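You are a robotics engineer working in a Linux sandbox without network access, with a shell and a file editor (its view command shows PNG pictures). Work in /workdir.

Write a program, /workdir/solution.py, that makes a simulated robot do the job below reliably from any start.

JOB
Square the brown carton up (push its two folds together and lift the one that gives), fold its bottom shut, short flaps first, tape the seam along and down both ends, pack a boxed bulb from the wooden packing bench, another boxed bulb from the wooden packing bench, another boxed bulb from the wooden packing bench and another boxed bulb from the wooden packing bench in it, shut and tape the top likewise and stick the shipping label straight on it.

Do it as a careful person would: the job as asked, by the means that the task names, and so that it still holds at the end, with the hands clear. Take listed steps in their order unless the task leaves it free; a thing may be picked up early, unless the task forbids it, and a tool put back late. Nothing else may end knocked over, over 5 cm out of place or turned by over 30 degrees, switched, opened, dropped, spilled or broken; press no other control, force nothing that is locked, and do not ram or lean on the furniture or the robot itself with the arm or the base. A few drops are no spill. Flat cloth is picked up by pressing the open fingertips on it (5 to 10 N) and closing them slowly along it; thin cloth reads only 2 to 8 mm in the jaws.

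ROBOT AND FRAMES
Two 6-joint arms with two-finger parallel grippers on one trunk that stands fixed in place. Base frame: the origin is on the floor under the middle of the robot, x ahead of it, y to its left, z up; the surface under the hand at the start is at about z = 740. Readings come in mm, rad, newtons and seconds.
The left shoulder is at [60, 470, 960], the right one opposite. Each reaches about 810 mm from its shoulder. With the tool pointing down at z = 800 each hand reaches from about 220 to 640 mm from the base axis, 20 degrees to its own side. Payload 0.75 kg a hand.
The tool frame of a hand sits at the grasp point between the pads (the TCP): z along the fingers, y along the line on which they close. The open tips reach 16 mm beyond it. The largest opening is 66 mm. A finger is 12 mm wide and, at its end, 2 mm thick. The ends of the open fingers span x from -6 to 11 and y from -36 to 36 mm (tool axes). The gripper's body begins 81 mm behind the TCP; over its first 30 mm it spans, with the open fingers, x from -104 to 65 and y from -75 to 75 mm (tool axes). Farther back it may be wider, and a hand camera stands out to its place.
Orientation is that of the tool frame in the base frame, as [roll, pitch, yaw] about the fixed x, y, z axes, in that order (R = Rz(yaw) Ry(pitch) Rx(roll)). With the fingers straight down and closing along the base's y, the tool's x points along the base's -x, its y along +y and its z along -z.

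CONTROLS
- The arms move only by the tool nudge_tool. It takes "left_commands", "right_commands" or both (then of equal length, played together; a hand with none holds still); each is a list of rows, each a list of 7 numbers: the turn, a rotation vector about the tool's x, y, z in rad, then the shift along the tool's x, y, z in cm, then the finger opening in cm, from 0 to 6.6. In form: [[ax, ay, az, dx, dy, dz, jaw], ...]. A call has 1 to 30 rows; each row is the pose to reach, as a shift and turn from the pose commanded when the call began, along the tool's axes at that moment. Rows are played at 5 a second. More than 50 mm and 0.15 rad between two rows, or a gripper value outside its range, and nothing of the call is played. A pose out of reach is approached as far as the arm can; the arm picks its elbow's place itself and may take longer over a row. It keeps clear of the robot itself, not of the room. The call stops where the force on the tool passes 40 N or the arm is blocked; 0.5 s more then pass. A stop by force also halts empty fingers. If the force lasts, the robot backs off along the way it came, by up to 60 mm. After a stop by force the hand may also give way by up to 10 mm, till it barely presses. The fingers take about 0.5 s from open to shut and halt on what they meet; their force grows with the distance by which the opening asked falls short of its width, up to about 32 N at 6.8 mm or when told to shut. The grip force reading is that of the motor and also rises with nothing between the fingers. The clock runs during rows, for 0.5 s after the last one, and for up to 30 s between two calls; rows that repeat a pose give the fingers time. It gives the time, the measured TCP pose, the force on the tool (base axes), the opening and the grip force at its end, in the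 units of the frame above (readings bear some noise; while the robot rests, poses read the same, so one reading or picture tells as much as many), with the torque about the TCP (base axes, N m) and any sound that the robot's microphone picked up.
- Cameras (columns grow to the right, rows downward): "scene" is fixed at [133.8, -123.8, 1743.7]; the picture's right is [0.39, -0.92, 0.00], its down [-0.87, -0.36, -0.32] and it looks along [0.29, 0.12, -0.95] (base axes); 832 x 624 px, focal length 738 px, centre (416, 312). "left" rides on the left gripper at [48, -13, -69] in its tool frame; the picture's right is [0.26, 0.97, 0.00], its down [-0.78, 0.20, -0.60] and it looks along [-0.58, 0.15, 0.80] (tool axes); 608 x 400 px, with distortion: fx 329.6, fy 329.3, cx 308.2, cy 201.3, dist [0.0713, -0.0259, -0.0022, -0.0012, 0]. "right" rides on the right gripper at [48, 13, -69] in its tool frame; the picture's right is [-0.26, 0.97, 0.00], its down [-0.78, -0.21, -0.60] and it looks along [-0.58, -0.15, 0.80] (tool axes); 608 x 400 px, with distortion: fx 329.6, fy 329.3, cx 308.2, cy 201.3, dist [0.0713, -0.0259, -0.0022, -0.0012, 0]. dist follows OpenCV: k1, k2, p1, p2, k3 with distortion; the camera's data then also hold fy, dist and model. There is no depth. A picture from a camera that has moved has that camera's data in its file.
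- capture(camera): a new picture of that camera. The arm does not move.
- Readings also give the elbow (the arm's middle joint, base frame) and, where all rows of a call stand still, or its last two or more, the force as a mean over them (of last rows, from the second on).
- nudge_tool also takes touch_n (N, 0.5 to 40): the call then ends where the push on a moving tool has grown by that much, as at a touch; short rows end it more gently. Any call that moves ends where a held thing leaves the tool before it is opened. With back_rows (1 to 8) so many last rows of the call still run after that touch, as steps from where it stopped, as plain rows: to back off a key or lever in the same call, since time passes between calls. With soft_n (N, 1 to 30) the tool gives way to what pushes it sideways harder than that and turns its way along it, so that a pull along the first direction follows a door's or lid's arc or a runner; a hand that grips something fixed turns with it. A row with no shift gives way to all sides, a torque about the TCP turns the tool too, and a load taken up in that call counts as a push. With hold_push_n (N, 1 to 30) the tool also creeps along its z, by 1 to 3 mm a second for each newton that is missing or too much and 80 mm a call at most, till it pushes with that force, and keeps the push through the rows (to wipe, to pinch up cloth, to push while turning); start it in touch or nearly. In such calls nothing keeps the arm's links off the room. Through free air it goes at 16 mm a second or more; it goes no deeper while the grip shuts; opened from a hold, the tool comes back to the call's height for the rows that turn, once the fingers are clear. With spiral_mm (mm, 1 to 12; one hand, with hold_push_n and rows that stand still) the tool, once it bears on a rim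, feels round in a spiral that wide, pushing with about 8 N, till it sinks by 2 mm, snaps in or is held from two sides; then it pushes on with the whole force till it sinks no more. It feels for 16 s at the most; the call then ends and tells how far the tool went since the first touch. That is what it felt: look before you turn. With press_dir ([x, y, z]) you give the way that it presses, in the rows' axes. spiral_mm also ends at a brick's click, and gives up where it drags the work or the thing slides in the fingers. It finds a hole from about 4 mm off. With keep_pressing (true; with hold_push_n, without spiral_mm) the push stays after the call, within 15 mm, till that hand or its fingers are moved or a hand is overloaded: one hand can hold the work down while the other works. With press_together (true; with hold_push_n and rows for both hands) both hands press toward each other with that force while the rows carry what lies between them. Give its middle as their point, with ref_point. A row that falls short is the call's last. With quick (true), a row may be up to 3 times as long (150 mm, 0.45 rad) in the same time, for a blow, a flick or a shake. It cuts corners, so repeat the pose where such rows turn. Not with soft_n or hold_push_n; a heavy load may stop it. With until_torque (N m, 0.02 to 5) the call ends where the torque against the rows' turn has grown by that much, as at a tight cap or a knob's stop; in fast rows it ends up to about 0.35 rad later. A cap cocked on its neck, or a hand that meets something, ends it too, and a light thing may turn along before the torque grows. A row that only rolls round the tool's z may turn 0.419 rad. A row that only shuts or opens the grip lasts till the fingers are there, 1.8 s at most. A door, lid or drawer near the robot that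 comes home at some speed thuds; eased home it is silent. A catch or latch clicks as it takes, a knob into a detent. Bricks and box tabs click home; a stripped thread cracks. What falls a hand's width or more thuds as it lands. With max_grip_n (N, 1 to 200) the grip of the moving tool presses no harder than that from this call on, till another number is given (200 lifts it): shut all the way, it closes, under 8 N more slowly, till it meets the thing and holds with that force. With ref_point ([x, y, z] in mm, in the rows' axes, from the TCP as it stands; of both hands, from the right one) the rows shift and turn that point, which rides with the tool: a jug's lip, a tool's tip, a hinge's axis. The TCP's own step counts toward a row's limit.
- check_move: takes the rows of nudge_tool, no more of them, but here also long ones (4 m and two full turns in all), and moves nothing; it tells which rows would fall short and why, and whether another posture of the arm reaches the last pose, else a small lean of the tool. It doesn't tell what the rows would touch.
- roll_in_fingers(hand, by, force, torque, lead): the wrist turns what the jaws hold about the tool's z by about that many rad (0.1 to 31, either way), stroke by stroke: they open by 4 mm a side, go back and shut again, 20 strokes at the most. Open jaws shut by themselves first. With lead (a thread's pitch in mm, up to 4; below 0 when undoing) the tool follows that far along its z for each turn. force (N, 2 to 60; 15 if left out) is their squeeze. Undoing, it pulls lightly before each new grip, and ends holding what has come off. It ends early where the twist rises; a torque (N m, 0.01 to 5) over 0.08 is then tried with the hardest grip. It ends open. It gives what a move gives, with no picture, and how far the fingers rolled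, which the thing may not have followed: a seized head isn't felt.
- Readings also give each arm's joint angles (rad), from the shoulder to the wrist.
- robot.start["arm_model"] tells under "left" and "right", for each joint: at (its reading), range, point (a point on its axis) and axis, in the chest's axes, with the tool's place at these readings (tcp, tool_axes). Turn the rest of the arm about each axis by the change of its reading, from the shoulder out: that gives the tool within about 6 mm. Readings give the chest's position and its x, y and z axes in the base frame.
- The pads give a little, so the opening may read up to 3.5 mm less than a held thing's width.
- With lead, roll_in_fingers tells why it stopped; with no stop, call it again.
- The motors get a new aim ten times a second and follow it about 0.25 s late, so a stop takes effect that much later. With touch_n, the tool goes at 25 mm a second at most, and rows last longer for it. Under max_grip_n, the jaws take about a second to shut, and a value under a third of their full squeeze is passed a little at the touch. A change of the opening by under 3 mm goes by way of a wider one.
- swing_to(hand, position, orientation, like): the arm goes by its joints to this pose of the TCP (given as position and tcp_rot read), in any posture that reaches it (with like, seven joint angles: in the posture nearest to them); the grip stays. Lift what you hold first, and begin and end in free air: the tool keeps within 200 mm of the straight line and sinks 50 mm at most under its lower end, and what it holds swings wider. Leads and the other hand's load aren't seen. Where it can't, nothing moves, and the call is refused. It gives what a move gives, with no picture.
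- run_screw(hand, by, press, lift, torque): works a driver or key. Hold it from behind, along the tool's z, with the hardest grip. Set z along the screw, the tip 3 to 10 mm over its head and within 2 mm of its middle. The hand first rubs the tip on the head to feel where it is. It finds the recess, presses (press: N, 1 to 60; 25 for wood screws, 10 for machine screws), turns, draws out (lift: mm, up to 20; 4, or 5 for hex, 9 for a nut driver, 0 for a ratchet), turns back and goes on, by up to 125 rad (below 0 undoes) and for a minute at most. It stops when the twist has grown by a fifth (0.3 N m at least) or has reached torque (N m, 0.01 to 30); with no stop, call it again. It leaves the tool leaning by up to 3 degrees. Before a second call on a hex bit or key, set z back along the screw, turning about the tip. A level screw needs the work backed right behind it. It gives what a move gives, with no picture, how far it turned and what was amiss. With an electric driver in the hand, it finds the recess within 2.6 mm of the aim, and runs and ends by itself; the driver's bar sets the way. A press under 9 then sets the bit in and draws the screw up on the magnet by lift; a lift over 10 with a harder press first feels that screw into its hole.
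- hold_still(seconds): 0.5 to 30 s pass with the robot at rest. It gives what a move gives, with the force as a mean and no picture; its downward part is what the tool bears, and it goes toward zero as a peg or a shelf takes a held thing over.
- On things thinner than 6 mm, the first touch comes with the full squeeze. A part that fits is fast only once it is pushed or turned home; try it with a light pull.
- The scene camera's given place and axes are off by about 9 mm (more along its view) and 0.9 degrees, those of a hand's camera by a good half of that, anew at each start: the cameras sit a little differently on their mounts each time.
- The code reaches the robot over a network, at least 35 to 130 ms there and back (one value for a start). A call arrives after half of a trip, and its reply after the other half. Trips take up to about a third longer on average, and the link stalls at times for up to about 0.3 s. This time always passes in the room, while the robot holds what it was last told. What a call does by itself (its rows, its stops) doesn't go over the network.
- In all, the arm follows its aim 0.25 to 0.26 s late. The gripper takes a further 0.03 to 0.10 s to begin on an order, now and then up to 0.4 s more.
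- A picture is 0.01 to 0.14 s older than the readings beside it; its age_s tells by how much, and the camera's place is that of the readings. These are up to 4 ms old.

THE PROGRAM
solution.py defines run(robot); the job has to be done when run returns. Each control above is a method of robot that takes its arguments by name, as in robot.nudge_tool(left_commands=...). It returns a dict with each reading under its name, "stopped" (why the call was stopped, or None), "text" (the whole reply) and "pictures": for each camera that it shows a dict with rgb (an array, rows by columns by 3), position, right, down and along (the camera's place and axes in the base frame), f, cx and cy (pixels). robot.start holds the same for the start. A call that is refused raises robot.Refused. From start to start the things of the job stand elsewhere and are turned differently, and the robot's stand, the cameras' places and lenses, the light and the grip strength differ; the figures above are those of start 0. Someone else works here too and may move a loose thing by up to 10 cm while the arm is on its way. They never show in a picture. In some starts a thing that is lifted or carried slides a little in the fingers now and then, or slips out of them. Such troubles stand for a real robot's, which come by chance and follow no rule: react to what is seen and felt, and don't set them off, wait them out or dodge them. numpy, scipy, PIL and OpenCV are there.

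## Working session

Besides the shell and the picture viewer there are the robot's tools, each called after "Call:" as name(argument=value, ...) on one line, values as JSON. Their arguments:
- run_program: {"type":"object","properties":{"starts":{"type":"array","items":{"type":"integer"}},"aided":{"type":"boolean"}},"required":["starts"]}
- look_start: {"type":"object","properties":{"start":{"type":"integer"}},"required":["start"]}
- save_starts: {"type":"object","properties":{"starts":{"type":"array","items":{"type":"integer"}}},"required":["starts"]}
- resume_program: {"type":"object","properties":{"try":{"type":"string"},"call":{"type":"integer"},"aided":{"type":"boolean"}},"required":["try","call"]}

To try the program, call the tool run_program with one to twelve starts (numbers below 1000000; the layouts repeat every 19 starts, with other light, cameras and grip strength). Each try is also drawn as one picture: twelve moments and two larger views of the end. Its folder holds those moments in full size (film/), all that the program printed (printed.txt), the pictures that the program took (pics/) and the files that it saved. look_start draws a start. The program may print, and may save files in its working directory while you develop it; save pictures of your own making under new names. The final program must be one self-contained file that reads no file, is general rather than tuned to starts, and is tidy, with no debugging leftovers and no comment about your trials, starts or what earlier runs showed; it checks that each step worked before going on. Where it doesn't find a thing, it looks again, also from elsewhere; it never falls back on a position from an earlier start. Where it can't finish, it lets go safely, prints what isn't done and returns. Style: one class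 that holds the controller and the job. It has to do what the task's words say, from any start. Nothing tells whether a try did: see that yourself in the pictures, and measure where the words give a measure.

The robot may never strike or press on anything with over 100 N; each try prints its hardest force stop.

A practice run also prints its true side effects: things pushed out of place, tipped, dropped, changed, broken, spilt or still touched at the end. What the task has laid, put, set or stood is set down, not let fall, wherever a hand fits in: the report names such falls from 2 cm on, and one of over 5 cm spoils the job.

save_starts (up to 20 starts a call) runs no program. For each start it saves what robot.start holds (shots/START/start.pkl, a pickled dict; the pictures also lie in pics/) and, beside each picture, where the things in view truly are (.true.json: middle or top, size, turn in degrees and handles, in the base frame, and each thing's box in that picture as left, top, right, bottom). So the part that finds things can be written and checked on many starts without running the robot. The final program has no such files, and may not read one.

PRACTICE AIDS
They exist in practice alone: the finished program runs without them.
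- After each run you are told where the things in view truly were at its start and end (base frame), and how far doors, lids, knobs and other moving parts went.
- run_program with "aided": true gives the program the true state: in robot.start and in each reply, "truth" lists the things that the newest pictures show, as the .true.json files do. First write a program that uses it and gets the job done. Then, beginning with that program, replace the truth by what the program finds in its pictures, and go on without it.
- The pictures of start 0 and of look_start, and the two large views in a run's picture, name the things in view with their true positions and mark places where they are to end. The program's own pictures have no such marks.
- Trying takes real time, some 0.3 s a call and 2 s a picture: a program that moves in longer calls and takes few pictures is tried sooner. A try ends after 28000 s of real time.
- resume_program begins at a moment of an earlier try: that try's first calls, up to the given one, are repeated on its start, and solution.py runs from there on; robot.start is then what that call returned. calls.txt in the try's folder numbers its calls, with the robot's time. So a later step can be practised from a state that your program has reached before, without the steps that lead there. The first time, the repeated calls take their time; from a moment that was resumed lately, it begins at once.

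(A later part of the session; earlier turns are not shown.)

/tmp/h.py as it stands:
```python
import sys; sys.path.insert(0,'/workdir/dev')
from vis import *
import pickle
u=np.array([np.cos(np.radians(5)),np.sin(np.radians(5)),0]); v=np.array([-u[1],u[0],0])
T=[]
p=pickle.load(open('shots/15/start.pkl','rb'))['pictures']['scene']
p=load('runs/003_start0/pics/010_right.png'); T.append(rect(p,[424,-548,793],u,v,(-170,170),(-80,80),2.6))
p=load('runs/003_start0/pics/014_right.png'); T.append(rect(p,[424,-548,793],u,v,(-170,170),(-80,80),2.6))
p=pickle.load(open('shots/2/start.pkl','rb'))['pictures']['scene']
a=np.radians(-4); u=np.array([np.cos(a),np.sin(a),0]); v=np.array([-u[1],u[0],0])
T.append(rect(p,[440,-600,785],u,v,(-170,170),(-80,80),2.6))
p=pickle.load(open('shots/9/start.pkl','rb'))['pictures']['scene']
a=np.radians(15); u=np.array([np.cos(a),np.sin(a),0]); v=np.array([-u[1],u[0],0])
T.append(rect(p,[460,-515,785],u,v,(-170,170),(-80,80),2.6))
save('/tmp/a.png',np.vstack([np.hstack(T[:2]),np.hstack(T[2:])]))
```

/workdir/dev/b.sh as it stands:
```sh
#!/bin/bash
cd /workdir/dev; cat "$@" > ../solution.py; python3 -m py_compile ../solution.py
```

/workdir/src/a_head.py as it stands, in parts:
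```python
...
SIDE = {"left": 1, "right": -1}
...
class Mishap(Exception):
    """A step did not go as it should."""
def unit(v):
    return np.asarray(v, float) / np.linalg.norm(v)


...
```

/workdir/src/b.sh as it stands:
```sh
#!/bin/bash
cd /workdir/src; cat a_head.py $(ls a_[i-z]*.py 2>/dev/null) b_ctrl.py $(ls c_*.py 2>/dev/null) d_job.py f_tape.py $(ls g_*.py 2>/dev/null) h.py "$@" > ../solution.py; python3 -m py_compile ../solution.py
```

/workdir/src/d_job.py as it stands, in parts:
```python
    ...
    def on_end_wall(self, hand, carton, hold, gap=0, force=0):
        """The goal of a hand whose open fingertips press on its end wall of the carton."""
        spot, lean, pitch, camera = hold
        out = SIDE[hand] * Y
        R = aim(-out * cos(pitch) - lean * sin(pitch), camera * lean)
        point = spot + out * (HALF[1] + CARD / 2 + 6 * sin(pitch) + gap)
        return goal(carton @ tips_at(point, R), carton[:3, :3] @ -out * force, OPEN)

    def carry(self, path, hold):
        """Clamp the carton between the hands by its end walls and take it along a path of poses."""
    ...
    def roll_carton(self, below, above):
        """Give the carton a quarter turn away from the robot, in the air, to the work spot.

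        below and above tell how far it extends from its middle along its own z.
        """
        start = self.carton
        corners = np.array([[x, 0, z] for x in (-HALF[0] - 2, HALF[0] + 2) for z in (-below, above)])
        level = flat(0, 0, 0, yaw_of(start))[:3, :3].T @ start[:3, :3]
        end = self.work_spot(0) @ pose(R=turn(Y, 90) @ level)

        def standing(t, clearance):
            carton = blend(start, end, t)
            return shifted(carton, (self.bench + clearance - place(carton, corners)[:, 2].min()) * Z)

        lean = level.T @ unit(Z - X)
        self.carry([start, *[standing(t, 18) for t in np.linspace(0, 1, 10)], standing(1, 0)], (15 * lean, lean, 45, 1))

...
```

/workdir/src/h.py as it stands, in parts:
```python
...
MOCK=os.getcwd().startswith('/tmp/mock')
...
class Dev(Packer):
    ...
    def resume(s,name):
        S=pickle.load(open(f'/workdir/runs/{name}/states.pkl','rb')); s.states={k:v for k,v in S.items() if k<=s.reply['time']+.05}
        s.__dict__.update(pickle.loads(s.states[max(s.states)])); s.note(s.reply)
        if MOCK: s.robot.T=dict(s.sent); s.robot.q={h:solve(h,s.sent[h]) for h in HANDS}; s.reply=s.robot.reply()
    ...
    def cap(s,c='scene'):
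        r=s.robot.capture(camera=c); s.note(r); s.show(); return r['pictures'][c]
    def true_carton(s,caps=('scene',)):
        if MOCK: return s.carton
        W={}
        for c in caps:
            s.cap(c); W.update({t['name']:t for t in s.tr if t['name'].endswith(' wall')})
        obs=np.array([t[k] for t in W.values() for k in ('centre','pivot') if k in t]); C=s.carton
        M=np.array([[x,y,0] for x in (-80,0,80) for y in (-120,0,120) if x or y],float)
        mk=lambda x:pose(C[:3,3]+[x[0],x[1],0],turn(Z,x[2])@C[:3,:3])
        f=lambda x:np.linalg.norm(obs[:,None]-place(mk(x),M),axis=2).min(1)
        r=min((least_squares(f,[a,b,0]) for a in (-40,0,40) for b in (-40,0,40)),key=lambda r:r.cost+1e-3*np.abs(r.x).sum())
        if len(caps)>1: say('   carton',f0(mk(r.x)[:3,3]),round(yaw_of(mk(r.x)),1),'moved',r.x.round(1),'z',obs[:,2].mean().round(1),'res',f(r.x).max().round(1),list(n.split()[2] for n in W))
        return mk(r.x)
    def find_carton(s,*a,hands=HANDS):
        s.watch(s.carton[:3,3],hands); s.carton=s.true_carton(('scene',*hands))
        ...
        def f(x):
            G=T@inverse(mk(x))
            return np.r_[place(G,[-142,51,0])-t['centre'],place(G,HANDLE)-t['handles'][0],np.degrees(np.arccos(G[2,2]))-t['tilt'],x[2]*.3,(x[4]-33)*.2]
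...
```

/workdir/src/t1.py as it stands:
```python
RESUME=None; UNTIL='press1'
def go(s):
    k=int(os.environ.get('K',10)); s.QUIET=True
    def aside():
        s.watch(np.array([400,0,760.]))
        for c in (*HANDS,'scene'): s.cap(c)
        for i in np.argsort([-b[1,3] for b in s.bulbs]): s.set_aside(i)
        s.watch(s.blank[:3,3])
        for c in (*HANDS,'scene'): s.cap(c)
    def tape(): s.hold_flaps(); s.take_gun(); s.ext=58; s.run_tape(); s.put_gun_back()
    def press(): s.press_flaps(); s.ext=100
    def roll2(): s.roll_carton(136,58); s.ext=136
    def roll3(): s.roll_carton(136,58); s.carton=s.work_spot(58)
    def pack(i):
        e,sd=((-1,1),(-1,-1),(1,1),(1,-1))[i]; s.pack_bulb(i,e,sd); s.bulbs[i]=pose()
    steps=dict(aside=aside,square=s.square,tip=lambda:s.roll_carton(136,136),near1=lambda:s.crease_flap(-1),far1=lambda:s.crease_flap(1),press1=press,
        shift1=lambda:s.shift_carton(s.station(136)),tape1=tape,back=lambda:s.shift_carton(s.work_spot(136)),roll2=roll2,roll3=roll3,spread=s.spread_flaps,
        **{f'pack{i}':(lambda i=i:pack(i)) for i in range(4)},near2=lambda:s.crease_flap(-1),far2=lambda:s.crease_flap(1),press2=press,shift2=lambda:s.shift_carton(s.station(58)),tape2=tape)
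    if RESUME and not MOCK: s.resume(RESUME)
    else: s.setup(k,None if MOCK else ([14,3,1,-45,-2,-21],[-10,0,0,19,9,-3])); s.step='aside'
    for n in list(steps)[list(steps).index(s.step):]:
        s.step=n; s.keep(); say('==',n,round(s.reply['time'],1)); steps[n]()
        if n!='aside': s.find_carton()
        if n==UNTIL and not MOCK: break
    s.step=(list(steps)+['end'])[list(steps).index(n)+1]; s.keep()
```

View /tmp/m.png

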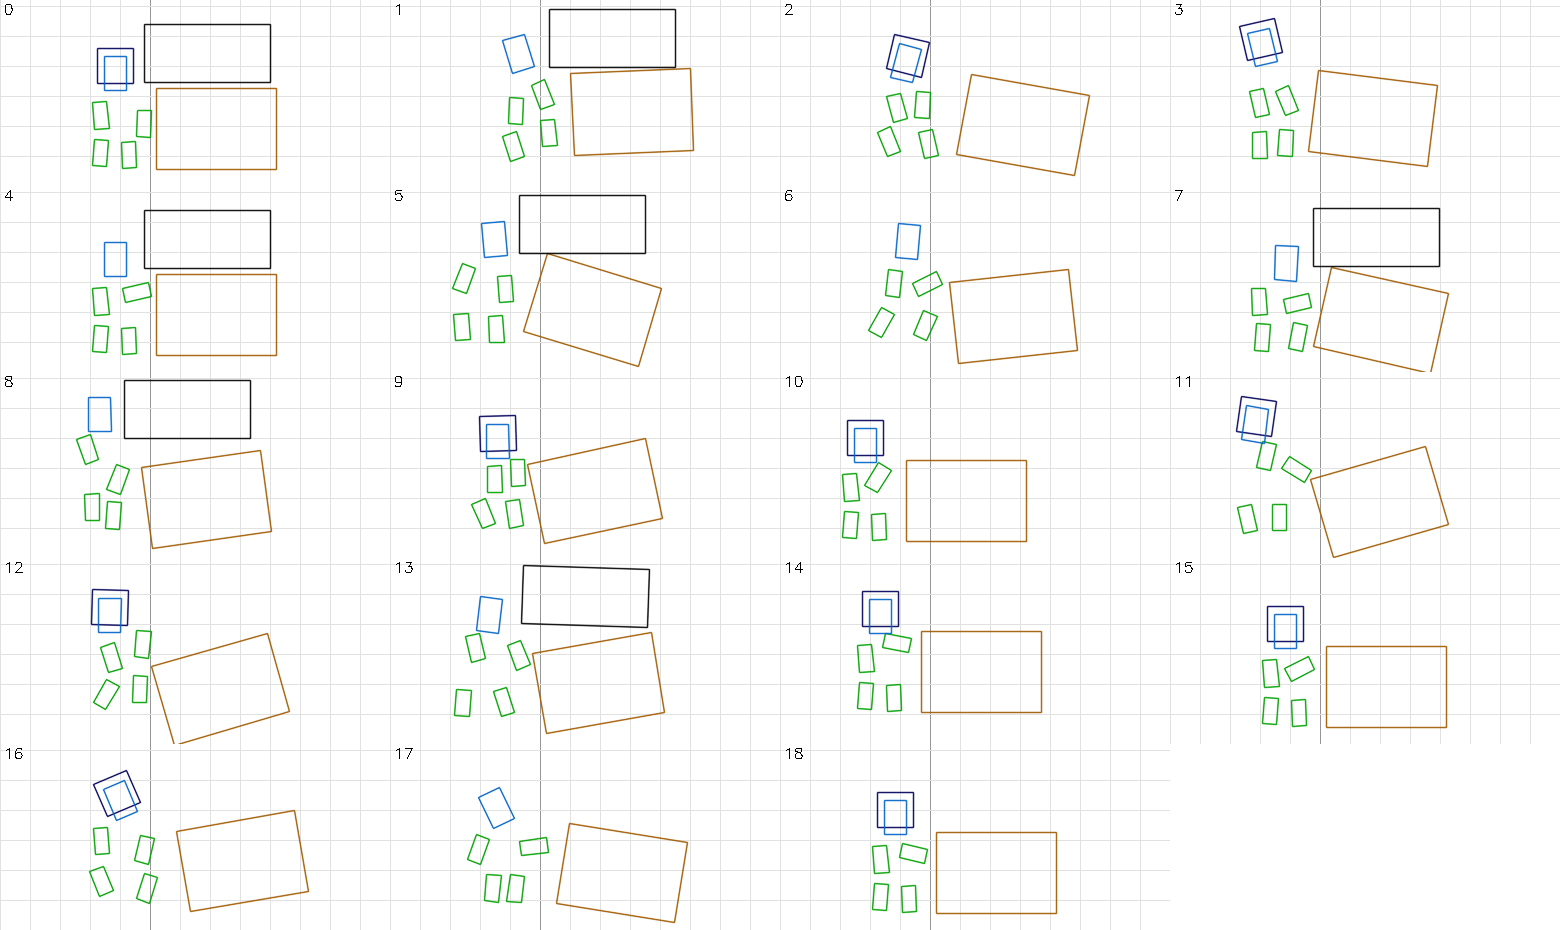

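```bash
cd /workdir; cat runs/061_start10/log.txt | cut -c1-220 | tail -50; tail -30 runs/061_start10/calls.txt | cut -c1-100
```

```text
== aside 1.7
   T: bbf=0 btf=0 carton[390 -40 742]y-90t0 fbf=0 ftf=0 label[575 215 815]y-90t0 lw=2
   T: lbf=0 ltf=0
   T: rbf=0
== square 90.3
   square:435 l e[-1 -2 1] F[2 17 -1] j0.0 | r e[0 0 -1] F[0 -20 1] j0.0
   T: carton[393 -30 742]y-91t0 rtf=0
   square:437 l e[-1 -2 2] F[1 18 -2] j0.0 | r e[0 1 -1] F[0 -18 0] j0.0
   T: carton[392 -30 742]y-91t0 lw=14
   square:441 l e[0 1 -2] F[3 -1 -1] j0.0 | r e[2 5 4] F[2 -1 15] j0.0
   T: carton[392 -31 742]y-91t0 lw=93
   square:445 l e[5 12 -3] F[3 5 -2] j0.0 | r e[-6 1 -7] F[-4 -8 3] j0.0
   T: carton[393 -23 747]y-93t3 lw=134
   T: carton[391 -25 742]y-92t0 lw=85
   carton [391 -34 822] -2.0 moved [ 6.2 -4.3 -2. ] z 850.2 res 9.3 ['right', 'left', 'back']
== tip 146.8
   T: bbf=-1 btf=1 carton[384 44 742]y-79t0 ltf=-1 lw=74 rbf=1
   carton [468 30 876] 10.9 moved [90.1 14.6 10.9] z 846.2 res 136.3 ['left', 'right', 'back']
== near1 176.3
   crease_flap:526 l e[-3 2 -7] F[1 0 1] j66.0 | r e[-2 -2 -8] F[0 0 0] j66.0
   crease_flap:530 l e[-2 2 -10] F[0 0 0] j20.7 | r e[-3 -2 -10] F[-1 -1 0] j20.7
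   T: ftf=1
   carton [468 30 876] 10.9 moved [ 0. -0. -0.] z 846.2 res 136.3 ['right', 'left', 'back']
== far1 218.6
   crease_flap:526 l e[-3 2 -9] F[1 1 1] j66.0 | r e[-1 1 -8] F[1 0 1] j66.0
   crease_flap:530 l e[-3 1 -10] F[0 0 1] j20.7 | r e[-2 -2 -16] F[0 1 1] j20.7
   carton [468 30 876] 10.9 moved [ 0. -0.  0.] z 846.2 res 136.3 ['right', 'left', 'back']
== press1 257.0
ABORT a pose is out of reach

  File "solution.py", line 828, in go
    s.step=n; s.keep(); say('==',n,round(s.reply['time'],1)); steps[n]()
                                                              ~~~~~~~~^^
  File "solution.py", line 817, in press
    def press(): s.press_flaps(); s.ext=100
                 ~~~~~~~~~~~~~^^
  File "solution.py", line 545, in press_flaps
    self.swing({h: over(75, 150)(h)[0] for h in HANDS}, OPEN)
    ~~~~~~~~~~^^^^^^^^^^^^^^^^^^^^^^^^^^^^^^^^^^^^^^^^^^^^^^^
  File "solution.py", line 312, in swing
    raise Mishap("a pose is out of reach")
<run_path>.Mishap: a pose is out of reach

82 183.4 s nudge_tool
83 184.9 s nudge_tool
84 185.9 s nudge_tool
85 189.2 s nudge_tool
86 189.3 s capture
87 192.0 s nudge_tool
88 196.2 s nudge_tool
89 201.9 s hold_still
90 202.1 s capture
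91 204.4 s nudge_tool
92 208.0 s nudge_tool
93 214.7 s nudge_tool
94 218.6 s nudge_tool
95 218.7 s capture
96 218.9 s capture
97 219.0 s capture
98 225.8 s nudge_tool
99 228.6 s nudge_tool
100 231.7 s nudge_tool
101 231.8 s capture
102 234.8 s nudge_tool
103 239.1 s nudge_tool
104 244.7 s hold_still
105 244.9 s capture
106 247.1 s nudge_tool
107 250.8 s nudge_tool
108 257.0 s nudge_tool
109 257.2 s capture
110 257.3 s capture
111 257.5 s capture
```

View /workdir/runs/061_start10/film.png

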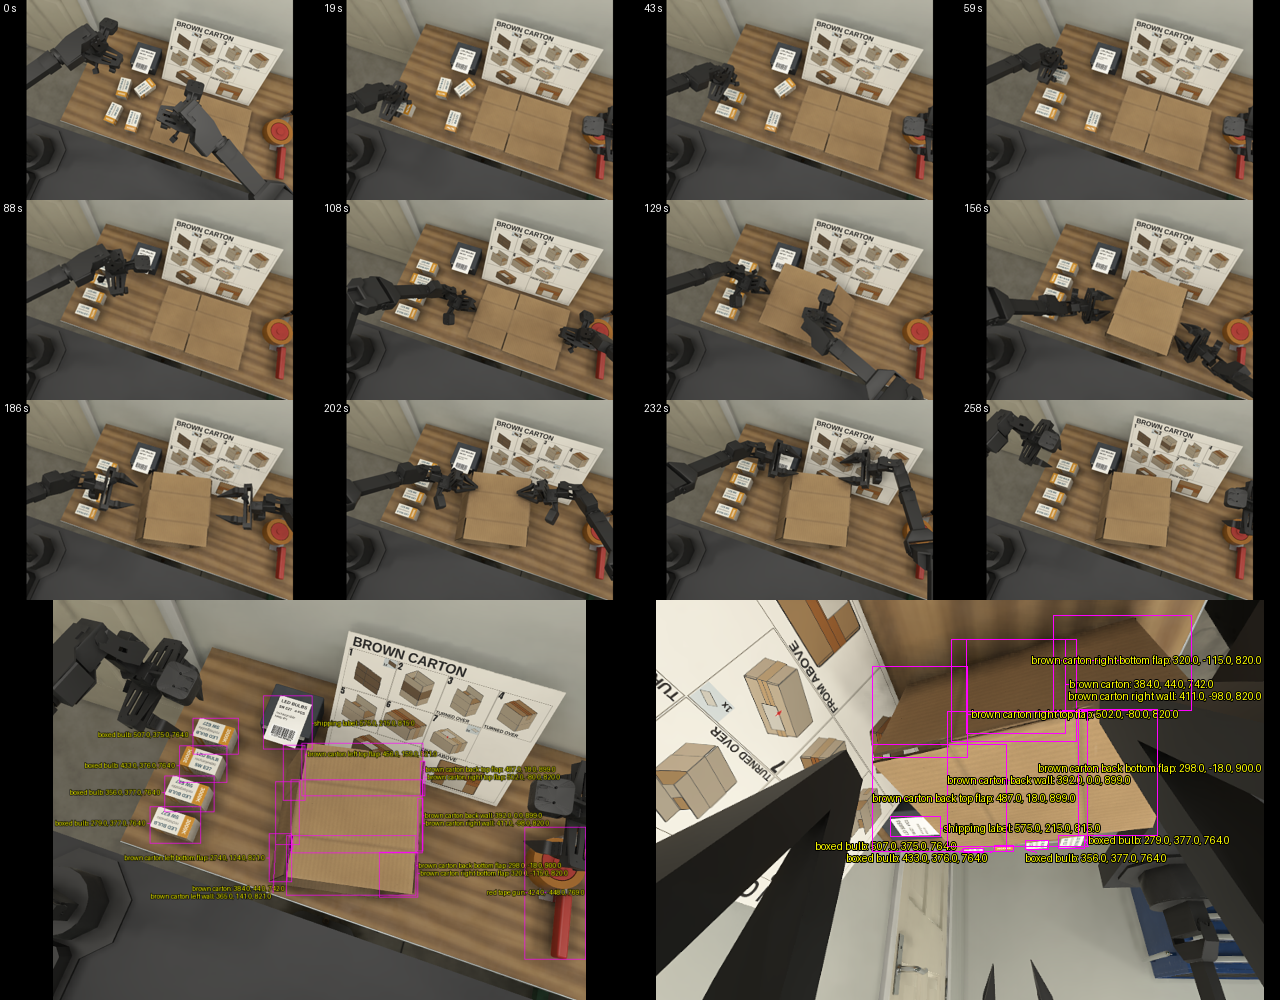

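```bash
cd /workdir; ls runs/061_start10/film | head -20; sed -n 62,80p runs/061_start10/calls.txt; cat dev/e7.py | head -60; cat dev/m.py
```

```text
00_0s.png
01_19s.png
02_43s.png
03_59s.png
04_88s.png
05_108s.png
06_129s.png
07_156s.png
08_186s.png
09_202s.png
10_232s.png
11_258s.png
62 128.9 s hold_still
63 129.0 s capture
64 133.4 s nudge_tool
65 134.6 s nudge_tool
66 141.3 s nudge_tool
67 146.8 s nudge_tool
68 146.9 s capture
69 147.1 s capture
70 147.2 s capture
71 153.9 s nudge_tool
72 155.6 s nudge_tool
73 157.5 s nudge_tool
74 161.9 s nudge_tool
75 164.6 s nudge_tool
76 166.0 s nudge_tool
77 172.7 s nudge_tool
78 176.3 s nudge_tool
79 176.4 s capture
80 176.5 s capture
def go(robot):
    s=Base(robot); s.resume('020_start10'); s.cap()
    c0,yaw0=box(s); say(c0,yaw0)
    def hands(c,yaw,roll,gap=0,F=0):
        B=pose(c,turn(Z,yaw)@turn(Y,roll))
        return {h:push(s,h,B@tip([0,sg*(122+gap),25],aim(-sg*Y,-X)),B[:3,1]*-sg*F) for h,sg in SG.items()}
    for h in HANDS:
        T=sh(hands(c0,yaw0,0,50)[h],[0,0,80]); say(ik(h,T),s.q(h))
        s.swing(h,T,jaw=66)
    two(s,[hands(c0,yaw0,0,25)]); two(s,[hands(c0,yaw0,0,0,8)],speed=30); s.cap()
    c1=np.array([385,-10,876.])
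    way=[]
    for r in range(0,91,10):
        t=r/90; c=c0+(c1-c0)*t; c[2]=740+136*np.sin(rad(r))+83*np.cos(rad(r))+50
        c[0]=min(c[0],541-136*np.cos(rad(r))-83*np.sin(rad(r)))
        way.append(hands(c,yaw0*(1-t),r,0,8))
    for w in way:
        two(s,[w]); s.cap(); I=inv(boxT(s)); say('      in box',[at(I,tipof(s.now(h))).round(0) for h in HANDS],[round(float(np.degrees(np.arcsin((I@s.now(h))[2,0])))) for h in HANDS])
    assert s.truth['brown carton']['tilt']>75
    two(s,[hands(c1+[0,0,-4],0,90,0,8)],speed=30); s.cap()
    two(s,[hands(c1,0,90,30)],speed=40); s.cap()
    two(s,[{h:sh(s.cmd[h],[0,SG[h]*30,170]) for h in HANDS}])
    s.cap()
    say('== short flaps')
    c,yaw=box(s); say(c,yaw); B=pose(c+[0,0,52],turn(Z,yaw))
    def fl(h,a,r=None):
        sg=SG[h]; tilt=np.interp(a,[0,70,120],[35,25,10]); r=np.interp(a,[60,110],[66,52])
        P=[15,sg*(120-r*np.sin(rad(a))+4*np.cos(rad(a))),r*np.cos(rad(a))+3*np.sin(rad(a))]
        return B@tip(P,turn(Y,-15)@turn(X,-sg*tilt)@DOWN)
    two(s,[{h:sh(fl(h,-25),[0,SG[h]*20,30]) for h in HANDS}]); two(s,[{h:fl(h,-25) for h in HANDS}],jaw=0)
    for rng in (range(-10,41,10),range(50,111,10)):
        two(s,[{h:fl(h,a) for h in HANDS} for a in rng],speed=50)
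    robot.hold_still(seconds=25)
    two(s,[{h:fl(h,a) for h in HANDS} for a in (90,70,50,30)],speed=50)
    two(s,[{h:sh(s.cmd[h],[-30,SG[h]*100,60]) for h in HANDS}])
    s.cap()
    say('== long flaps')
    c,yaw=box(s); say(c,yaw); B=pose(c+[0,0,56],turn(Z,yaw))
    def lf(h,a):
        sg=SG[h]; r=np.interp(a,[40,90],[66,58])
        P=[-sg*(80-r*np.sin(rad(a))+5*np.cos(rad(a))),sg*14,r*np.cos(rad(a))+3*np.sin(rad(a))]
        return B@tip(P,side(sg,45,-15))
    two(s,[{h:sh(lf(h,-25),[0,0,60]) for h in HANDS},{h:lf(h,-25) for h in HANDS}])
    for rng in ((-10,0,10),(20,30),(40,50),(60,70,80),(90,100)):
        two(s,[{h:lf(h,a) for h in HANDS} for a in rng],speed=40); s.cap()
#!/usr/bin/env python3
import sys,glob,os
from PIL import Image, ImageDraw
# m.py run cols scale crop|- ids... (ids: number, 'all', 'scene', 'left', 'right', or a file name in the run)
run,cols,sc,crop=sys.argv[1],int(sys.argv[2]),float(sys.argv[3]),sys.argv[4]
d=sorted(glob.glob(f'/workdir/runs/{run}_*'))[0] if run!='last' else sorted(glob.glob('/workdir/runs/*'))[-1]
if os.path.exists('/tmp/m.png'): os.remove('/tmp/m.png')
fs=[]
for i in sys.argv[5:]:
    if i.isdigit(): fs+=glob.glob(f'{d}/pics/{int(i):03d}_*.png')
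    elif i=='all': fs+=sorted(glob.glob(f'{d}/pics/*.png'))
    elif i in('scene','left','right'): fs+=sorted(glob.glob(f'{d}/pics/*{i}.png'))
    else: fs+=sorted(glob.glob(f'{d}/{i}'))
ims=[]
for f in fs:
    im=Image.open(f).convert('RGB')
    if f.endswith(('_left.png','_right.png')): im=im.rotate(180)
    elif crop!='-': im=im.crop(tuple(int(x) for x in crop.split(',')))
    im=im.resize((int(im.width*sc),int(im.height*sc)),Image.LANCZOS)
    ImageDraw.Draw(im).text((3,3),f.split('/')[-1],fill=(255,255,0)); ims.append(im)
w=max(i.width for i in ims); h=max(i.height for i in ims)
W=Image.new('RGB',(w*min(cols,len(ims)),h*((len(ims)+cols-1)//cols)))
for j,im in enumerate(ims): W.paste(im,((j%cols)*w,(j//cols)*h))
W.save('/tmp/m.png'); print(W.size)
```

```bash
cd /workdir/src; cat > t3.py <<'E'
def go(s):
    s.resume('061_start10'); s.QUIET=False
    T=s.together
    def tog(*m,**k):
        for x in m: T(x,**k); s.cap()
    s.together=tog
    s.roll_carton(136,136)
E
./b.sh t3.py
```

```text
(no output)
```

Call:
resume_program(try="061_start10", call=70, aided=true)

```text
start 10: the program crashed; ended at 154 s after 1 calls; force stops 0; side effects: none; picture: runs/062_start10/film.png
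truly, at the start (base frame, mm): brown carton middle [390.0, -40.0, 742.0], turned -90.0 degrees; boxed bulb middle [467.0, 173.0, 764.0], turned 148.0 degrees; brown carton inside top [340.0, -40.0, 823.0], turned -90.0 degrees; boxed bulb middle [309.0, 265.0, 764.0], turned -4.0 degrees; boxed bulb middle [435.0, 264.0, 764.0], turned 5.0 degrees; boxed bulb middle [303.0, 170.0, 764.0], turned 3.0 degrees; shipping label middle [575.0, 215.0, 815.0], turned -90.0 degrees; brown carton left bottom flap middle [298.0, 0.0, 748.0], turned to 0.0 degrees (shut 90.0, open 0.0); brown carton front bottom flap middle [294.0, -40.0, 742.0], turned to 0.0 degrees (shut 90.0, open 0.0); label feeder middle [601.0, 215.0, 777.0], turned -90.0 degrees; brown carton left wall middle [390.0, 0.0, 748.0], turned to 2.0 degrees (shut 90.0, open 0.0); brown carton back bottom flap middle [294.0, -200.0, 751.0], turned to 0.0 degrees (shut 90.0, open 0.0); brown carton back wall middle [390.0, -200.0, 751.0], turned to 178.0 degrees (shut 90.0, open 0.0); brown carton left top flap middle [482.0, 0.0, 748.0], turned to 0.0 degrees (shut 90.0, open 0.0); brown carton front top flap middle [486.0, -40.0, 742.0], turned to 0.0 degrees (shut 90.0, open 0.0); brown carton back top flap middle [486.0, -200.0, 751.0], turned to 0.0 degrees (shut 90.0, open 0.0)
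truly, at the end (base frame, mm): boxed bulb middle [279.0, 377.0, 764.0], turned 90.0 degrees; boxed bulb middle [356.0, 377.0, 764.0], turned 90.0 degrees; boxed bulb middle [433.0, 376.0, 764.0], turned -90.0 degrees; boxed bulb middle [507.0, 375.0, 764.0], turned 91.0 degrees; shipping label middle [575.0, 215.0, 815.0], turned -90.0 degrees; brown carton left wall middle [396.0, 90.0, 824.0], turned to 84.9 degrees (shut 90.0, open 0.0); brown carton right wall middle [387.0, -154.0, 823.0], turned to 84.9 degrees (shut 90.0, open 0.0); brown carton left bottom flap middle [303.0, 93.0, 824.0], turned to 0.0 degrees (shut 90.0, open 0.0); brown carton right bottom flap middle [295.0, -150.0, 823.0], turned to -0.0 degrees (shut 90.0, open 0.0); brown carton left top flap middle [488.0, 87.0, 824.0], turned to 0.0 degrees (shut 90.0, open 0.0); brown carton right top flap middle [479.0, -157.0, 823.0], turned to -0.0 degrees (shut 90.0, open 0.0); brown carton back wall middle [391.0, -39.0, 905.0], turned to 95.1 degrees (shut 90.0, open 0.0); brown carton back bottom flap middle [295.0, -35.0, 905.0], turned to 0.0 degrees (shut 90.0, open 0.0); brown carton back top flap middle [487.0, -42.0, 905.0], turned to 0.0 degrees (shut 90.0, open 0.0); brown carton front bottom flap middle [295.0, -21.0, 742.0], turned to 0.2 degrees (shut 90.0, open 0.0); brown carton front top flap middle [488.0, -28.0, 742.0], turned to 0.1 degrees (shut 90.0, open 0.0)
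truly, parts that move: brown carton left bottom flap turns from 90 (shut) to 0 (open) degrees: 0 at the start, 0 to 0 on the way, 0 at the end; brown carton front bottom flap turns from 90 (shut) to 0 (open) degrees: 0 at the start, 0 to 0.2 on the way, 0.2 at the end; brown carton left wall turns from 90 (shut) to 0 (open) degrees: 2 at the start, 2 to 133.8 on the way, 84.9 at the end; brown carton back bottom flap turns from 90 (shut) to 0 (open) degrees: 0 at the start, 0 to 0 on the way, 0 at the end; brown carton back wall turns from 90 (shut) to 0 (open) degrees: 178 at the start, 46.2 to 178 on the way, 95.1 at the end; brown carton left top flap turns from 90 (shut) to 0 (open) degrees: 0 at the start, 0 to 0 on the way, 0 at the end; brown carton front top flap turns from 90 (shut) to 0 (open) degrees: 0 at the start, 0 to 0.1 on the way, 0.1 at the end; brown carton back top flap turns from 90 (shut) to 0 (open) degrees: 0 at the start, 0 to 0 on the way, 0 at the end
Traceback (most recent call last):
  File "solution.py", line 805, in run
    try: go(s)
         ~~^^^
  File "solution.py", line 813, in go
    s.roll_carton(136,136)
    ~~~~~~~~~~~~~^^^^^^^^^
  File "solution.py", line 493, in roll_carton
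    self.carry([start, *[standing(t, 18) for t in np.linspace(0, 1, 10)], standing(1, 0)], (15 * lean, lean, 45, 1))
    ~~~~~~~~~~^^^^^^^^^^^^^^^^^^^^^^^^^^^^^^^^^^^^^^^^^^^^^^^^^^^^^^^^^^^^^^^^^^^^^^^^^^^^^^^^^^^^^^^^^^^^^^^^^^^^^^
  File "solution.py", line 465, in carry
    self.swing({h: hands(path[0], 35, up=70)(h)[0] for h in HANDS}, jaw=OPEN)
    ~~~~~~~~~~^^^^^^^^^^^^^^^^^^^^^^^^^^^^^^^^^^^^^^^^^^^^^^^^^^^^^^^^^^^^^^^
  File "solution.py", line 314, in swing
    return self.follow([{h: goal(forward(h, self.angles[h] + (q - self.angles[h]) * t)[0], jaw=jaw)
           ~~~~~~~~~~~^^^^^^^^^^^^^^^^^^^^^^^^^^^^^^^^^^^^^^^^^^^^^^^^^^^^^^^^^^^^^^^^^^^^^^^^^^^^^
  File "solution.py", line 299, in follow
    return self.play(steps, **options)
           ~~~~~~~~~^^^^^^^^^^^^^^^^^^
  File "solution.py", line 744, in play
    return super().play(steps,**kw)
           ~~~~~~~~~~~~^^^^^^^^^^^^
  File "solution.py", line 272, in play
    if not self.send(rows[first:first + 30], options):
           ~~~~~~~~~^^^^^^^^^^^^^^^^^^^^^^^^^^^^^^^^^
  File "solution.py", line 756, in send
    s.keep(); return ok
    ~~~~~~^^
  File "solution.py", line 697, in keep
    s.states[round(s.reply['time'],1)]=pickle.dumps({k:v for k,v in s.__dict__.items() if k not in('robot','reply','states','shown','tr','shots') and not k.startswith('_')})
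                                       ~~~~~~~~~~~~^^^^^^^^^^^^^^^^^^^^^^^^^^^^^^^^^^^^^^^^^^^^^^^^^^^^^^^^^^^^^^^^^^^^^^^^^^^^^^^^^^^^^^^^^^^^^^^^^^^^^^^^^^^^^^^^^^^^^^^^^^
AttributeError: Can't get local object 'go.<locals>.tog'
```

```bash
cd /workdir; cat runs/062_start10/log.txt | cut -c1-220 | tail -50; python3 dev/m.py last 4 0.8 150,130,700,520 2 3 4 5 6 7 8 9 10 12 14 16
```

```text
t153.9 carry:465 l [379 139 908] e[0 0 -3] F[0 0 1] j66.0 | r [366 -206 909] e[0 0 -2] F[0 1 2] j66.0
   T: bbf=0 btf=0 carton[391 -25 742]y-92t0 fbf=0 label[575 215 815]y-90t0 lbf=0 ltf=0 lw=85 rbf=0 rtf=0Traceback (most recent call last):
  File "/workdir/dev/m.py", line 21, in <module>
    w=max(i.width for i in ims); h=max(i.height for i in ims)
ValueError: max() iterable argument is empty
```

View /tmp/m.png

```text
The path /tmp/m.png does not exist. Please provide a valid path.
```

```bash
cd /workdir/src; sed -i "s/if k not in('robot','reply','states','shown','tr','shots') and not k.startswith('_')/if k not in('robot','reply','states','shown','tr','shots') and not k.startswith('_') and not callable(v)/" h.py; ./b.sh t3.py
```

```text
(no output)
```

Call:
resume_program(try="061_start10", call=70, aided=true)

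```text
start 10: the program ran to its end; ended at 178 s after 37 calls; force stops 0; side effects: none; picture: runs/063_start10/film.png
truly, at the start (base frame, mm): brown carton middle [390.0, -40.0, 742.0], turned -90.0 degrees; boxed bulb middle [467.0, 173.0, 764.0], turned 148.0 degrees; brown carton inside top [340.0, -40.0, 823.0], turned -90.0 degrees; boxed bulb middle [309.0, 265.0, 764.0], turned -4.0 degrees; boxed bulb middle [435.0, 264.0, 764.0], turned 5.0 degrees; boxed bulb middle [303.0, 170.0, 764.0], turned 3.0 degrees; shipping label middle [575.0, 215.0, 815.0], turned -90.0 degrees; brown carton left bottom flap middle [298.0, 0.0, 748.0], turned to 0.0 degrees (shut 90.0, open 0.0); brown carton front bottom flap middle [294.0, -40.0, 742.0], turned to 0.0 degrees (shut 90.0, open 0.0); label feeder middle [601.0, 215.0, 777.0], turned -90.0 degrees; brown carton left wall middle [390.0, 0.0, 748.0], turned to 2.0 degrees (shut 90.0, open 0.0); brown carton back bottom flap middle [294.0, -200.0, 751.0], turned to 0.0 degrees (shut 90.0, open 0.0); brown carton back wall middle [390.0, -200.0, 751.0], turned to 178.0 degrees (shut 90.0, open 0.0); brown carton left top flap middle [482.0, 0.0, 748.0], turned to 0.0 degrees (shut 90.0, open 0.0); brown carton front top flap middle [486.0, -40.0, 742.0], turned to 0.0 degrees (shut 90.0, open 0.0); brown carton back top flap middle [486.0, -200.0, 751.0], turned to 0.0 degrees (shut 90.0, open 0.0)
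truly, at the end (base frame, mm): brown carton middle [386.0, 44.0, 742.0], turned -78.0 degrees; boxed bulb middle [279.0, 377.0, 764.0], turned 90.0 degrees; boxed bulb middle [356.0, 377.0, 764.0], turned 90.0 degrees; boxed bulb middle [433.0, 376.0, 764.0], turned -90.0 degrees; boxed bulb middle [507.0, 375.0, 764.0], turned 91.0 degrees; shipping label middle [575.0, 215.0, 815.0], turned -90.0 degrees; brown carton left wall middle [365.0, 143.0, 821.0], turned to 74.7 degrees (shut 90.0, open 0.0); brown carton right wall middle [415.0, -96.0, 820.0], turned to 74.7 degrees (shut 90.0, open 0.0); brown carton left top flap middle [455.0, 162.0, 821.0], turned to -0.1 degrees (shut 90.0, open 0.0); brown carton right bottom flap middle [325.0, -114.0, 820.0], turned to 1.3 degrees (shut 90.0, open 0.0); brown carton back wall middle [395.0, 3.0, 900.0], turned to 105.3 degrees (shut 90.0, open 0.0); brown carton back bottom flap middle [300.0, -17.0, 900.0], turned to -0.6 degrees (shut 90.0, open 0.0); brown carton right top flap middle [506.0, -77.0, 820.0], turned to -0.0 degrees (shut 90.0, open 0.0); brown carton left bottom flap middle [275.0, 123.0, 821.0], turned to 0.0 degrees (shut 90.0, open 0.0); brown carton back top flap middle [489.0, 23.0, 899.0], turned to 0.5 degrees (shut 90.0, open 0.0); brown carton front top flap middle [480.0, 64.0, 743.0], turned to 1.2 degrees (shut 90.0, open 0.0)
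truly, parts that move: brown carton left bottom flap turns from 90 (shut) to 0 (open) degrees: 0 at the start, 0 to 0 on the way, 0 at the end; brown carton front bottom flap turns from 90 (shut) to 0 (open) degrees: 0 at the start, 0 to 0.2 on the way, 0.2 at the end; brown carton left wall turns from 90 (shut) to 0 (open) degrees: 2 at the start, 2 to 85.6 on the way, 74.7 at the end; brown carton back bottom flap turns from 90 (shut) to 0 (open) degrees: 0 at the start, -0.7 to 0 on the way, -0.6 at the end; brown carton back wall turns from 90 (shut) to 0 (open) degrees: 178 at the start, 94.4 to 178 on the way, 105.3 at the end; brown carton left top flap turns from 90 (shut) to 0 (open) degrees: 0 at the start, -2.7 to 0 on the way, -0.1 at the end; brown carton front top flap turns from 90 (shut) to 0 (open) degrees: 0 at the start, 0 to 6.9 on the way, 1.2 at the end; brown carton back top flap turns from 90 (shut) to 0 (open) degrees: 0 at the start, 0 to 0.5 on the way, 0.5 at the end
```

```bash
cd /workdir; cat runs/063_start10/log.txt | cut -c1-220 | tail -50; python3 dev/m.py last 4 0.7 150,130,700,520 2 3 4 5 6 7 8 9 10 12 14 16
```

```text
t154.0 carry:465 l [379 139 908] e[0 1 -3] F[0 0 0] j66.0 | r [366 -206 908] e[0 0 -3] F[1 0 0] j66.0
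   T: bbf=0 btf=0 carton[391 -25 742]y-92t0 fbf=0 label[575 215 815]y-90t0 lbf=0 ltf=0 lw=85 rbf=0 rtf=0
t155.2 tog:811 l [378 124 838] e[0 0 -2] F[-2 3 2] j66.0 | r [367 -191 839] e[0 0 -1] F[-2 -1 2] j66.0
t156.8 tog:811 l [379 108 838] e[2 2 -2] F[-2 3 3] j66.0 | r [370 -177 838] e[2 -4 -2] F[0 -3 1] j66.0
   T: carton[400 -28 742]y-88t0 lw=86
t158.2 tog:811 l [380 106 839] e[2 3 -2] F[-2 13 1] j65.6 | r [372 -177 838] e[4 -6 -3] F[-1 -12 1] j66.0
   T: carton[401 -30 743]y-88t0
   T: carton[401 -29 743]y-88t1
t159.2 tog:811 l [374 100 857] e[-3 -4 -2] F[1 2 -4] j66.0 | r [369 -171 859] e[1 0 0] F[1 -4 -2] j66.0
   T: carton[401 -25 789]y-85t14 lw=68
   T: carton[395 -22 800]y-82t20 ftf=0 lw=58
t160.5 tog:811 l [366 94 886] e[-13 -15 3] F[0 1 -3] j66.0 | r [363 -153 888] e[-7 13 4] F[1 -1 -3] j66.0
   T: carton[387 -13 824]y-71t28 lw=53
   T: carton[386 -13 824]y-71t28
t161.9 tog:811 l [369 101 907] e[-12 -14 3] F[1 0 -2] j66.0 | r [364 -148 907] e[-9 12 1] F[0 0 -2] j66.0
   T: carton[379 -3 836]y-66t33 ftf=1
t163.1 tog:811 l [371 105 924] e[-13 -15 2] F[-1 1 -1] j66.0 | r [367 -143 925] e[-10 12 2] F[0 -2 -1] j66.0
   T: carton[367 1 851]y-64t42 lw=52
   T: lw=53
t164.3 tog:811 l [374 112 936] e[-12 -14 3] F[-2 3 0] j66.0 | r [372 -137 938] e[-9 13 2] F[-3 -2 -1] j66.0
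   T: carton[361 9 855]y-64t47
t165.5 tog:811 l [378 116 943] e[-10 -15 3] F[-3 3 0] j66.0 | r [374 -130 945] e[-10 14 2] F[-4 -2 -1] j66.0
   T: carton[362 20 854]y-66t46 lw=52
t166.8 tog:811 l [382 121 948] e[-9 -15 6] F[-2 1 1] j66.0 | r [377 -123 947] e[-10 16 4] F[-4 -3 0] j66.0
   T: carton[364 28 854]y-66t47 lw=51 rbf=3
   T: carton[364 28 855]y-66t47
t168.0 tog:811 l [384 126 944] e[-9 -15 7] F[-2 1 1] j66.0 | r [381 -118 943] e[-10 15 5] F[-3 -3 0] j66.0
   T: bbf=-1 carton[363 28 853]y-66t47 ltf=-1 rbf=4
t169.3 tog:811 l [388 132 935] e[-7 -15 8] F[-3 3 2] j65.6 | r [384 -113 934] e[-10 15 6] F[-3 -3 1] j66.0
   T: carton[362 31 854]y-66t48 ltf=-2
t170.5 tog:811 l [391 137 920] e[-6 -15 7] F[-2 2 3] j65.6 | r [388 -107 917] e[-9 15 4] F[-3 -4 0] j66.0
   T: carton[363 35 854]y-66t49 lw=48 rbf=2
   T: carton[363 35 854]y-66t48
t172.1 tog:811 l [391 137 900] e[-6 -15 8] F[0 2 5] j65.3 | r [391 -109 898] e[-6 14 5] F[0 -2 2] j66.0
   T: carton[362 31 849]y-65t46 ftf=7 ltf=-3 lw=47 rbf=1
t173.5 tog:811 l [399 151 894] e[2 -1 0] F[2 0 1] j66.0 | r [400 -122 893] e[3 0 -1] F[0 0 0] j66.0
   T: carton[356 36 841]y-72t47 ftf=2 ltf=-1 lw=57
   T: carton[355 36 841]y-72t47
t174.9 tog:811 l [396 168 891] e[0 1 -3] F[4 -2 -2] j66.0 | r [398 -139 890] e[1 -2 -5] F[3 1 -3] j66.0
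   T: carton[358 42 777]y-75t13 lw=68
   T: carton[382 38 757]y-75t7 ftf=1 ltf=0 lw=71
t175.9 tog:811 l [395 172 892] e[-1 -1 -3] F[3 -2 -2] j66.0 | r [396 -142 891] e[0 0 -4] F[4 3 -1] j66.0
   T: carton[386 44 742]y-78t0 lw=75
t177.3 tog:811 l [395 186 963] e[-1 -2 -1] F[0 0 -2] j66.0 | r [397 -156 961] e[0 1 -3] F[0 0 -2] j66.0Traceback (most recent call last):
  File "/workdir/dev/m.py", line 21, in <module>
    w=max(i.width for i in ims); h=max(i.height for i in ims)
ValueError: max() iterable argument is empty
```

View /tmp/m.png

```text
The path /tmp/m.png does not exist. Please provide a valid path.
```

```bash
cd /workdir/src; python3 - <<'E'
s=open('d_job.py').read()
s=s.replace("""        spot, lean, pitch, camera = hold
        out = SIDE[hand] * Y
""","""        spot, lean, pitch, camera = hold
        out, pitch = SIDE[hand] * Y, min(pitch, 12 + 50 * carton[2, :3] @ lean)
""")
s=s.replace("""        lean = level.T @ unit(Z - X)
        self.carry([start, *[standing(t, 18) for t in np.linspace(0, 1, 10)], standing(1, 0)], (15 * lean, lean, 45, 1))""",
"""        # An untaped tube would shear shut unless both fingertips of a hand lie across its wall.
        spot, lean = (32 * Z, -X) if below == above else (15 * unit(Z - X), unit(Z - X))
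        path = [start, *[standing(t, 18) for t in np.linspace(0, 1, 10)], standing(1, 0)]
        self.carry(path, (level.T @ spot, level.T @ lean, 45 if below < 0 or below != above else 35, 1))""")
s=s.replace("45 if below < 0 or below != above else 35","45")
open('d_job.py','w').write(s)
E
sed -i "s/RESUME=None; UNTIL='press1'/RESUME='061_start10'; UNTIL='tape1'/" t1.py
python3 - <<'E'
s=open('/workdir/src/t1.py').read()
s=s.replace("if n!='aside': s.find_carton()","if n!='aside': s.find_carton(); s.ok()")
open('/workdir/src/t1.py','w').write(s)
s=open('/workdir/src/h.py').read()
s=s.replace("        return mk(r.x)\n    def find_carton","        s.res=f(r.x).max(); return mk(r.x)\n    def ok(s):\n        if not MOCK and s.res>25: raise Mishap('carton not as expected')\n    def find_carton")
open('/workdir/src/h.py','w').write(s)
E
./b.sh t1.py; python3 ../dev/mock.py 10 | grep -v '^=='
```

```text
  ! run_tape:643 left carton 8
  ! spread_flaps:564 hands 29
  ! carry:469 left plat 7
  ! carry:470 left plat 3
  ! run_tape:643 left carton 6
mock done 300 calls 898 s
```

Call:
resume_program(try="061_start10", call=70, aided=true)

```text
start 10: the program ran to its end; ended at 254 s after 41 calls; force stops 0; side effects: none; picture: runs/064_start10/film.png
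truly, at the start (base frame, mm): brown carton middle [390.0, -40.0, 742.0], turned -90.0 degrees; boxed bulb middle [467.0, 173.0, 764.0], turned 148.0 degrees; brown carton inside top [340.0, -40.0, 823.0], turned -90.0 degrees; boxed bulb middle [309.0, 265.0, 764.0], turned -4.0 degrees; boxed bulb middle [435.0, 264.0, 764.0], turned 5.0 degrees; boxed bulb middle [303.0, 170.0, 764.0], turned 3.0 degrees; shipping label middle [575.0, 215.0, 815.0], turned -90.0 degrees; brown carton left bottom flap middle [298.0, 0.0, 748.0], turned to 0.0 degrees (shut 90.0, open 0.0); brown carton front bottom flap middle [294.0, -40.0, 742.0], turned to 0.0 degrees (shut 90.0, open 0.0); label feeder middle [601.0, 215.0, 777.0], turned -90.0 degrees; brown carton left wall middle [390.0, 0.0, 748.0], turned to 2.0 degrees (shut 90.0, open 0.0); brown carton back bottom flap middle [294.0, -200.0, 751.0], turned to 0.0 degrees (shut 90.0, open 0.0); brown carton back wall middle [390.0, -200.0, 751.0], turned to 178.0 degrees (shut 90.0, open 0.0); brown carton left top flap middle [482.0, 0.0, 748.0], turned to 0.0 degrees (shut 90.0, open 0.0); brown carton front top flap middle [486.0, -40.0, 742.0], turned to 0.0 degrees (shut 90.0, open 0.0); brown carton back top flap middle [486.0, -200.0, 751.0], turned to 0.0 degrees (shut 90.0, open 0.0)
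truly, at the end (base frame, mm): brown carton middle [275.0, -9.0, 876.0], turned -69.0 degrees; boxed bulb middle [279.0, 377.0, 764.0], turned 90.0 degrees; brown carton inside top [351.0, 21.0, 926.0], turned -69.0 degrees; boxed bulb middle [356.0, 377.0, 764.0], turned 90.0 degrees; boxed bulb middle [433.0, 376.0, 764.0], turned -90.0 degrees; boxed bulb middle [507.0, 375.0, 764.0], turned 91.0 degrees; shipping label middle [575.0, 215.0, 815.0], turned -90.0 degrees; brown carton left bottom flap middle [322.0, 97.0, 934.0], turned to 82.2 degrees (shut 90.0, open 0.0); brown carton left wall middle [308.0, 134.0, 876.0], turned to 90.0 degrees (shut 90.0, open 0.0); brown carton back bottom flap middle [416.0, 45.0, 971.0], turned to 19.1 degrees (shut 90.0, open 0.0); brown carton front bottom flap middle [274.0, -9.0, 973.0], turned to -1.2 degrees (shut 90.0, open 0.0); brown carton back wall middle [428.0, 50.0, 876.0], turned to 90.0 degrees (shut 90.0, open 0.0); brown carton left top flap middle [308.0, 134.0, 784.0], turned to 0.0 degrees (shut 90.0, open 0.0); brown carton right wall middle [395.0, -93.0, 876.0], turned to 90.0 degrees (shut 90.0, open 0.0); red tape gun middle [424.0, -448.0, 769.0], turned 5.0 degrees; brown carton right bottom flap middle [381.0, -56.0, 934.0], turned to 81.8 degrees (shut 90.0, open 0.0)
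truly, parts that move: brown carton left bottom flap turns from 90 (shut) to 0 (open) degrees: 0 at the start, 0 to 91.6 on the way, 82.2 at the end; brown carton front bottom flap turns from 90 (shut) to 0 (open) degrees: 0 at the start, -9.5 to 1 on the way, -1.2 at the end; brown carton left wall turns from 90 (shut) to 0 (open) degrees: 2 at the start, 2 to 95.7 on the way, 90 at the end; brown carton back bottom flap turns from 90 (shut) to 0 (open) degrees: 0 at the start, -9.7 to 41.1 on the way, 19.1 at the end; brown carton back wall turns from 90 (shut) to 0 (open) degrees: 178 at the start, 87.8 to 178 on the way, 90 at the end; brown carton left top flap turns from 90 (shut) to 0 (open) degrees: 0 at the start, 0 to 0 on the way, 0 at the end; brown carton front top flap turns from 90 (shut) to 0 (open) degrees: 0 at the start, 0 to 5.4 on the way, 5.4 at the end; brown carton back top flap turns from 90 (shut) to 0 (open) degrees: 0 at the start, -0.5 to 3.1 on the way, 0.7 at the end
ABORT a pose is out of reach
```

```bash
cd /workdir; cat runs/064_start10/log.txt | cut -c1-200 | tail -90
```

```text
== tip 147.2
   T: bbf=0 carton[337 16 876]y-67t90 fbf=0 label[575 215 815]y-90t0 lbf=0 ltf=0 lw=68 rbf=0 rtf=0
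   carton [379 16 876] 3.0 moved [0.8 1.1 3. ] z 876.0 res 10.2 ['left', 'right']
== near1 174.4
   crease_flap:528 l e[-3 1 -8] F[0 0 1] j66.0 | r e[-2 -3 -7] F[0 1 1] j66.0
   T: carton[340 -45 876]y-63t90 ftf=1 lbf=1 lw=84
   crease_flap:532 l e[-6 -2 -4] F[-2 -1 6] j21.8 | r e[-5 -1 -9] F[-2 0 1] j20.7
   T: carton[382 -32 885]y-74t93 fbf=1 lw=96 rtf=1
   T: carton[342 -80 876]y-55t90 fbf=0 ftf=2 lw=83
   carton [376 -53 876] 17.0 moved [ -2.8 -69.1  14. ] z 876.0 res 10.3 ['right', 'left']
== far1 216.8
   crease_flap:528 l e[7 1 24] F[-4 7 23] j66.0 | r e[19 -16 22] F[3 -7 22] j65.6
   T: bbf=-10 btf=3 carton[349 -97 876]y-52t90 fbf=-10 lbf=68 lw=84 rbf=69 rtf=2
   crease_flap:532 l e[25 13 17] F[2 3 20] j43.5 | r e[1 0 5] F[-3 -3 15] j22.4
   T: bbf=41 carton[317 -97 876]y-63t90 fbf=-1 lbf=90 lw=92 rbf=91 rtf=1
   T: bbf=19 carton[275 -9 876]y-69t90 lbf=82 lw=90 rbf=82
   carton [352 21 876] 21.0 moved [-24.2  73.6   4. ] z 876.0 res 1.7 ['left', 'back', 'right']
== press1 254.0
ABORT a pose is out of reach

  File "solution.py", line 832, in go
    s.step=n; s.keep(); say('==',n,round(s.reply['time'],1)); steps[n]()
                                                              ~~~~~~~~^^
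  File "solution.py", line 821, in press
    def press(): s.press_flaps(); s.ext=100
                 ~~~~~~~~~~~~~^^
  File "solution.py", line 547, in press_flaps
    self.swing({h: over(75, 150)(h)[0] for h in HANDS}, OPEN)
    ~~~~~~~~~~^^^^^^^^^^^^^^^^^^^^^^^^^^^^^^^^^^^^^^^^^^^^^^^
  File "solution.py", line 312, in swing
    raise Mishap("a pose is out of reach")
<run_path>.Mishap: a pose is out of reach
```

```bash
cd /workdir; ls runs/064_start10/pics | grep png | head -20; python3 dev/m.py last 3 0.9 150,130,700,520 scene; python3 - <<'E'
import json,glob
f=sorted(glob.glob('/workdir/runs/064_start10/pics/*'))
print(f[:8])
E
```

```text
093_right.png
105_scene.png
106_left.png
107_right.png
113_scene.png
118_scene.png
124_scene.png
125_left.png
126_right.png
131_scene.png
136_scene.png
140_scene.png
141_left.png
142_right.png
(1485, 1053)
['/workdir/runs/064_start10/pics/093_right.json', '/workdir/runs/064_start10/pics/093_right.png', '/workdir/runs/064_start10/pics/105_scene.json', '/workdir/runs/064_start10/pics/105_scene.png', '/workdir/runs/064_start10/pics/106_left.json', '/workdir/runs/064_start10/pics/106_left.png', '/workdir/runs/064_start10/pics/107_right.json', '/workdir/runs/064_start10/pics/107_right.png']
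```

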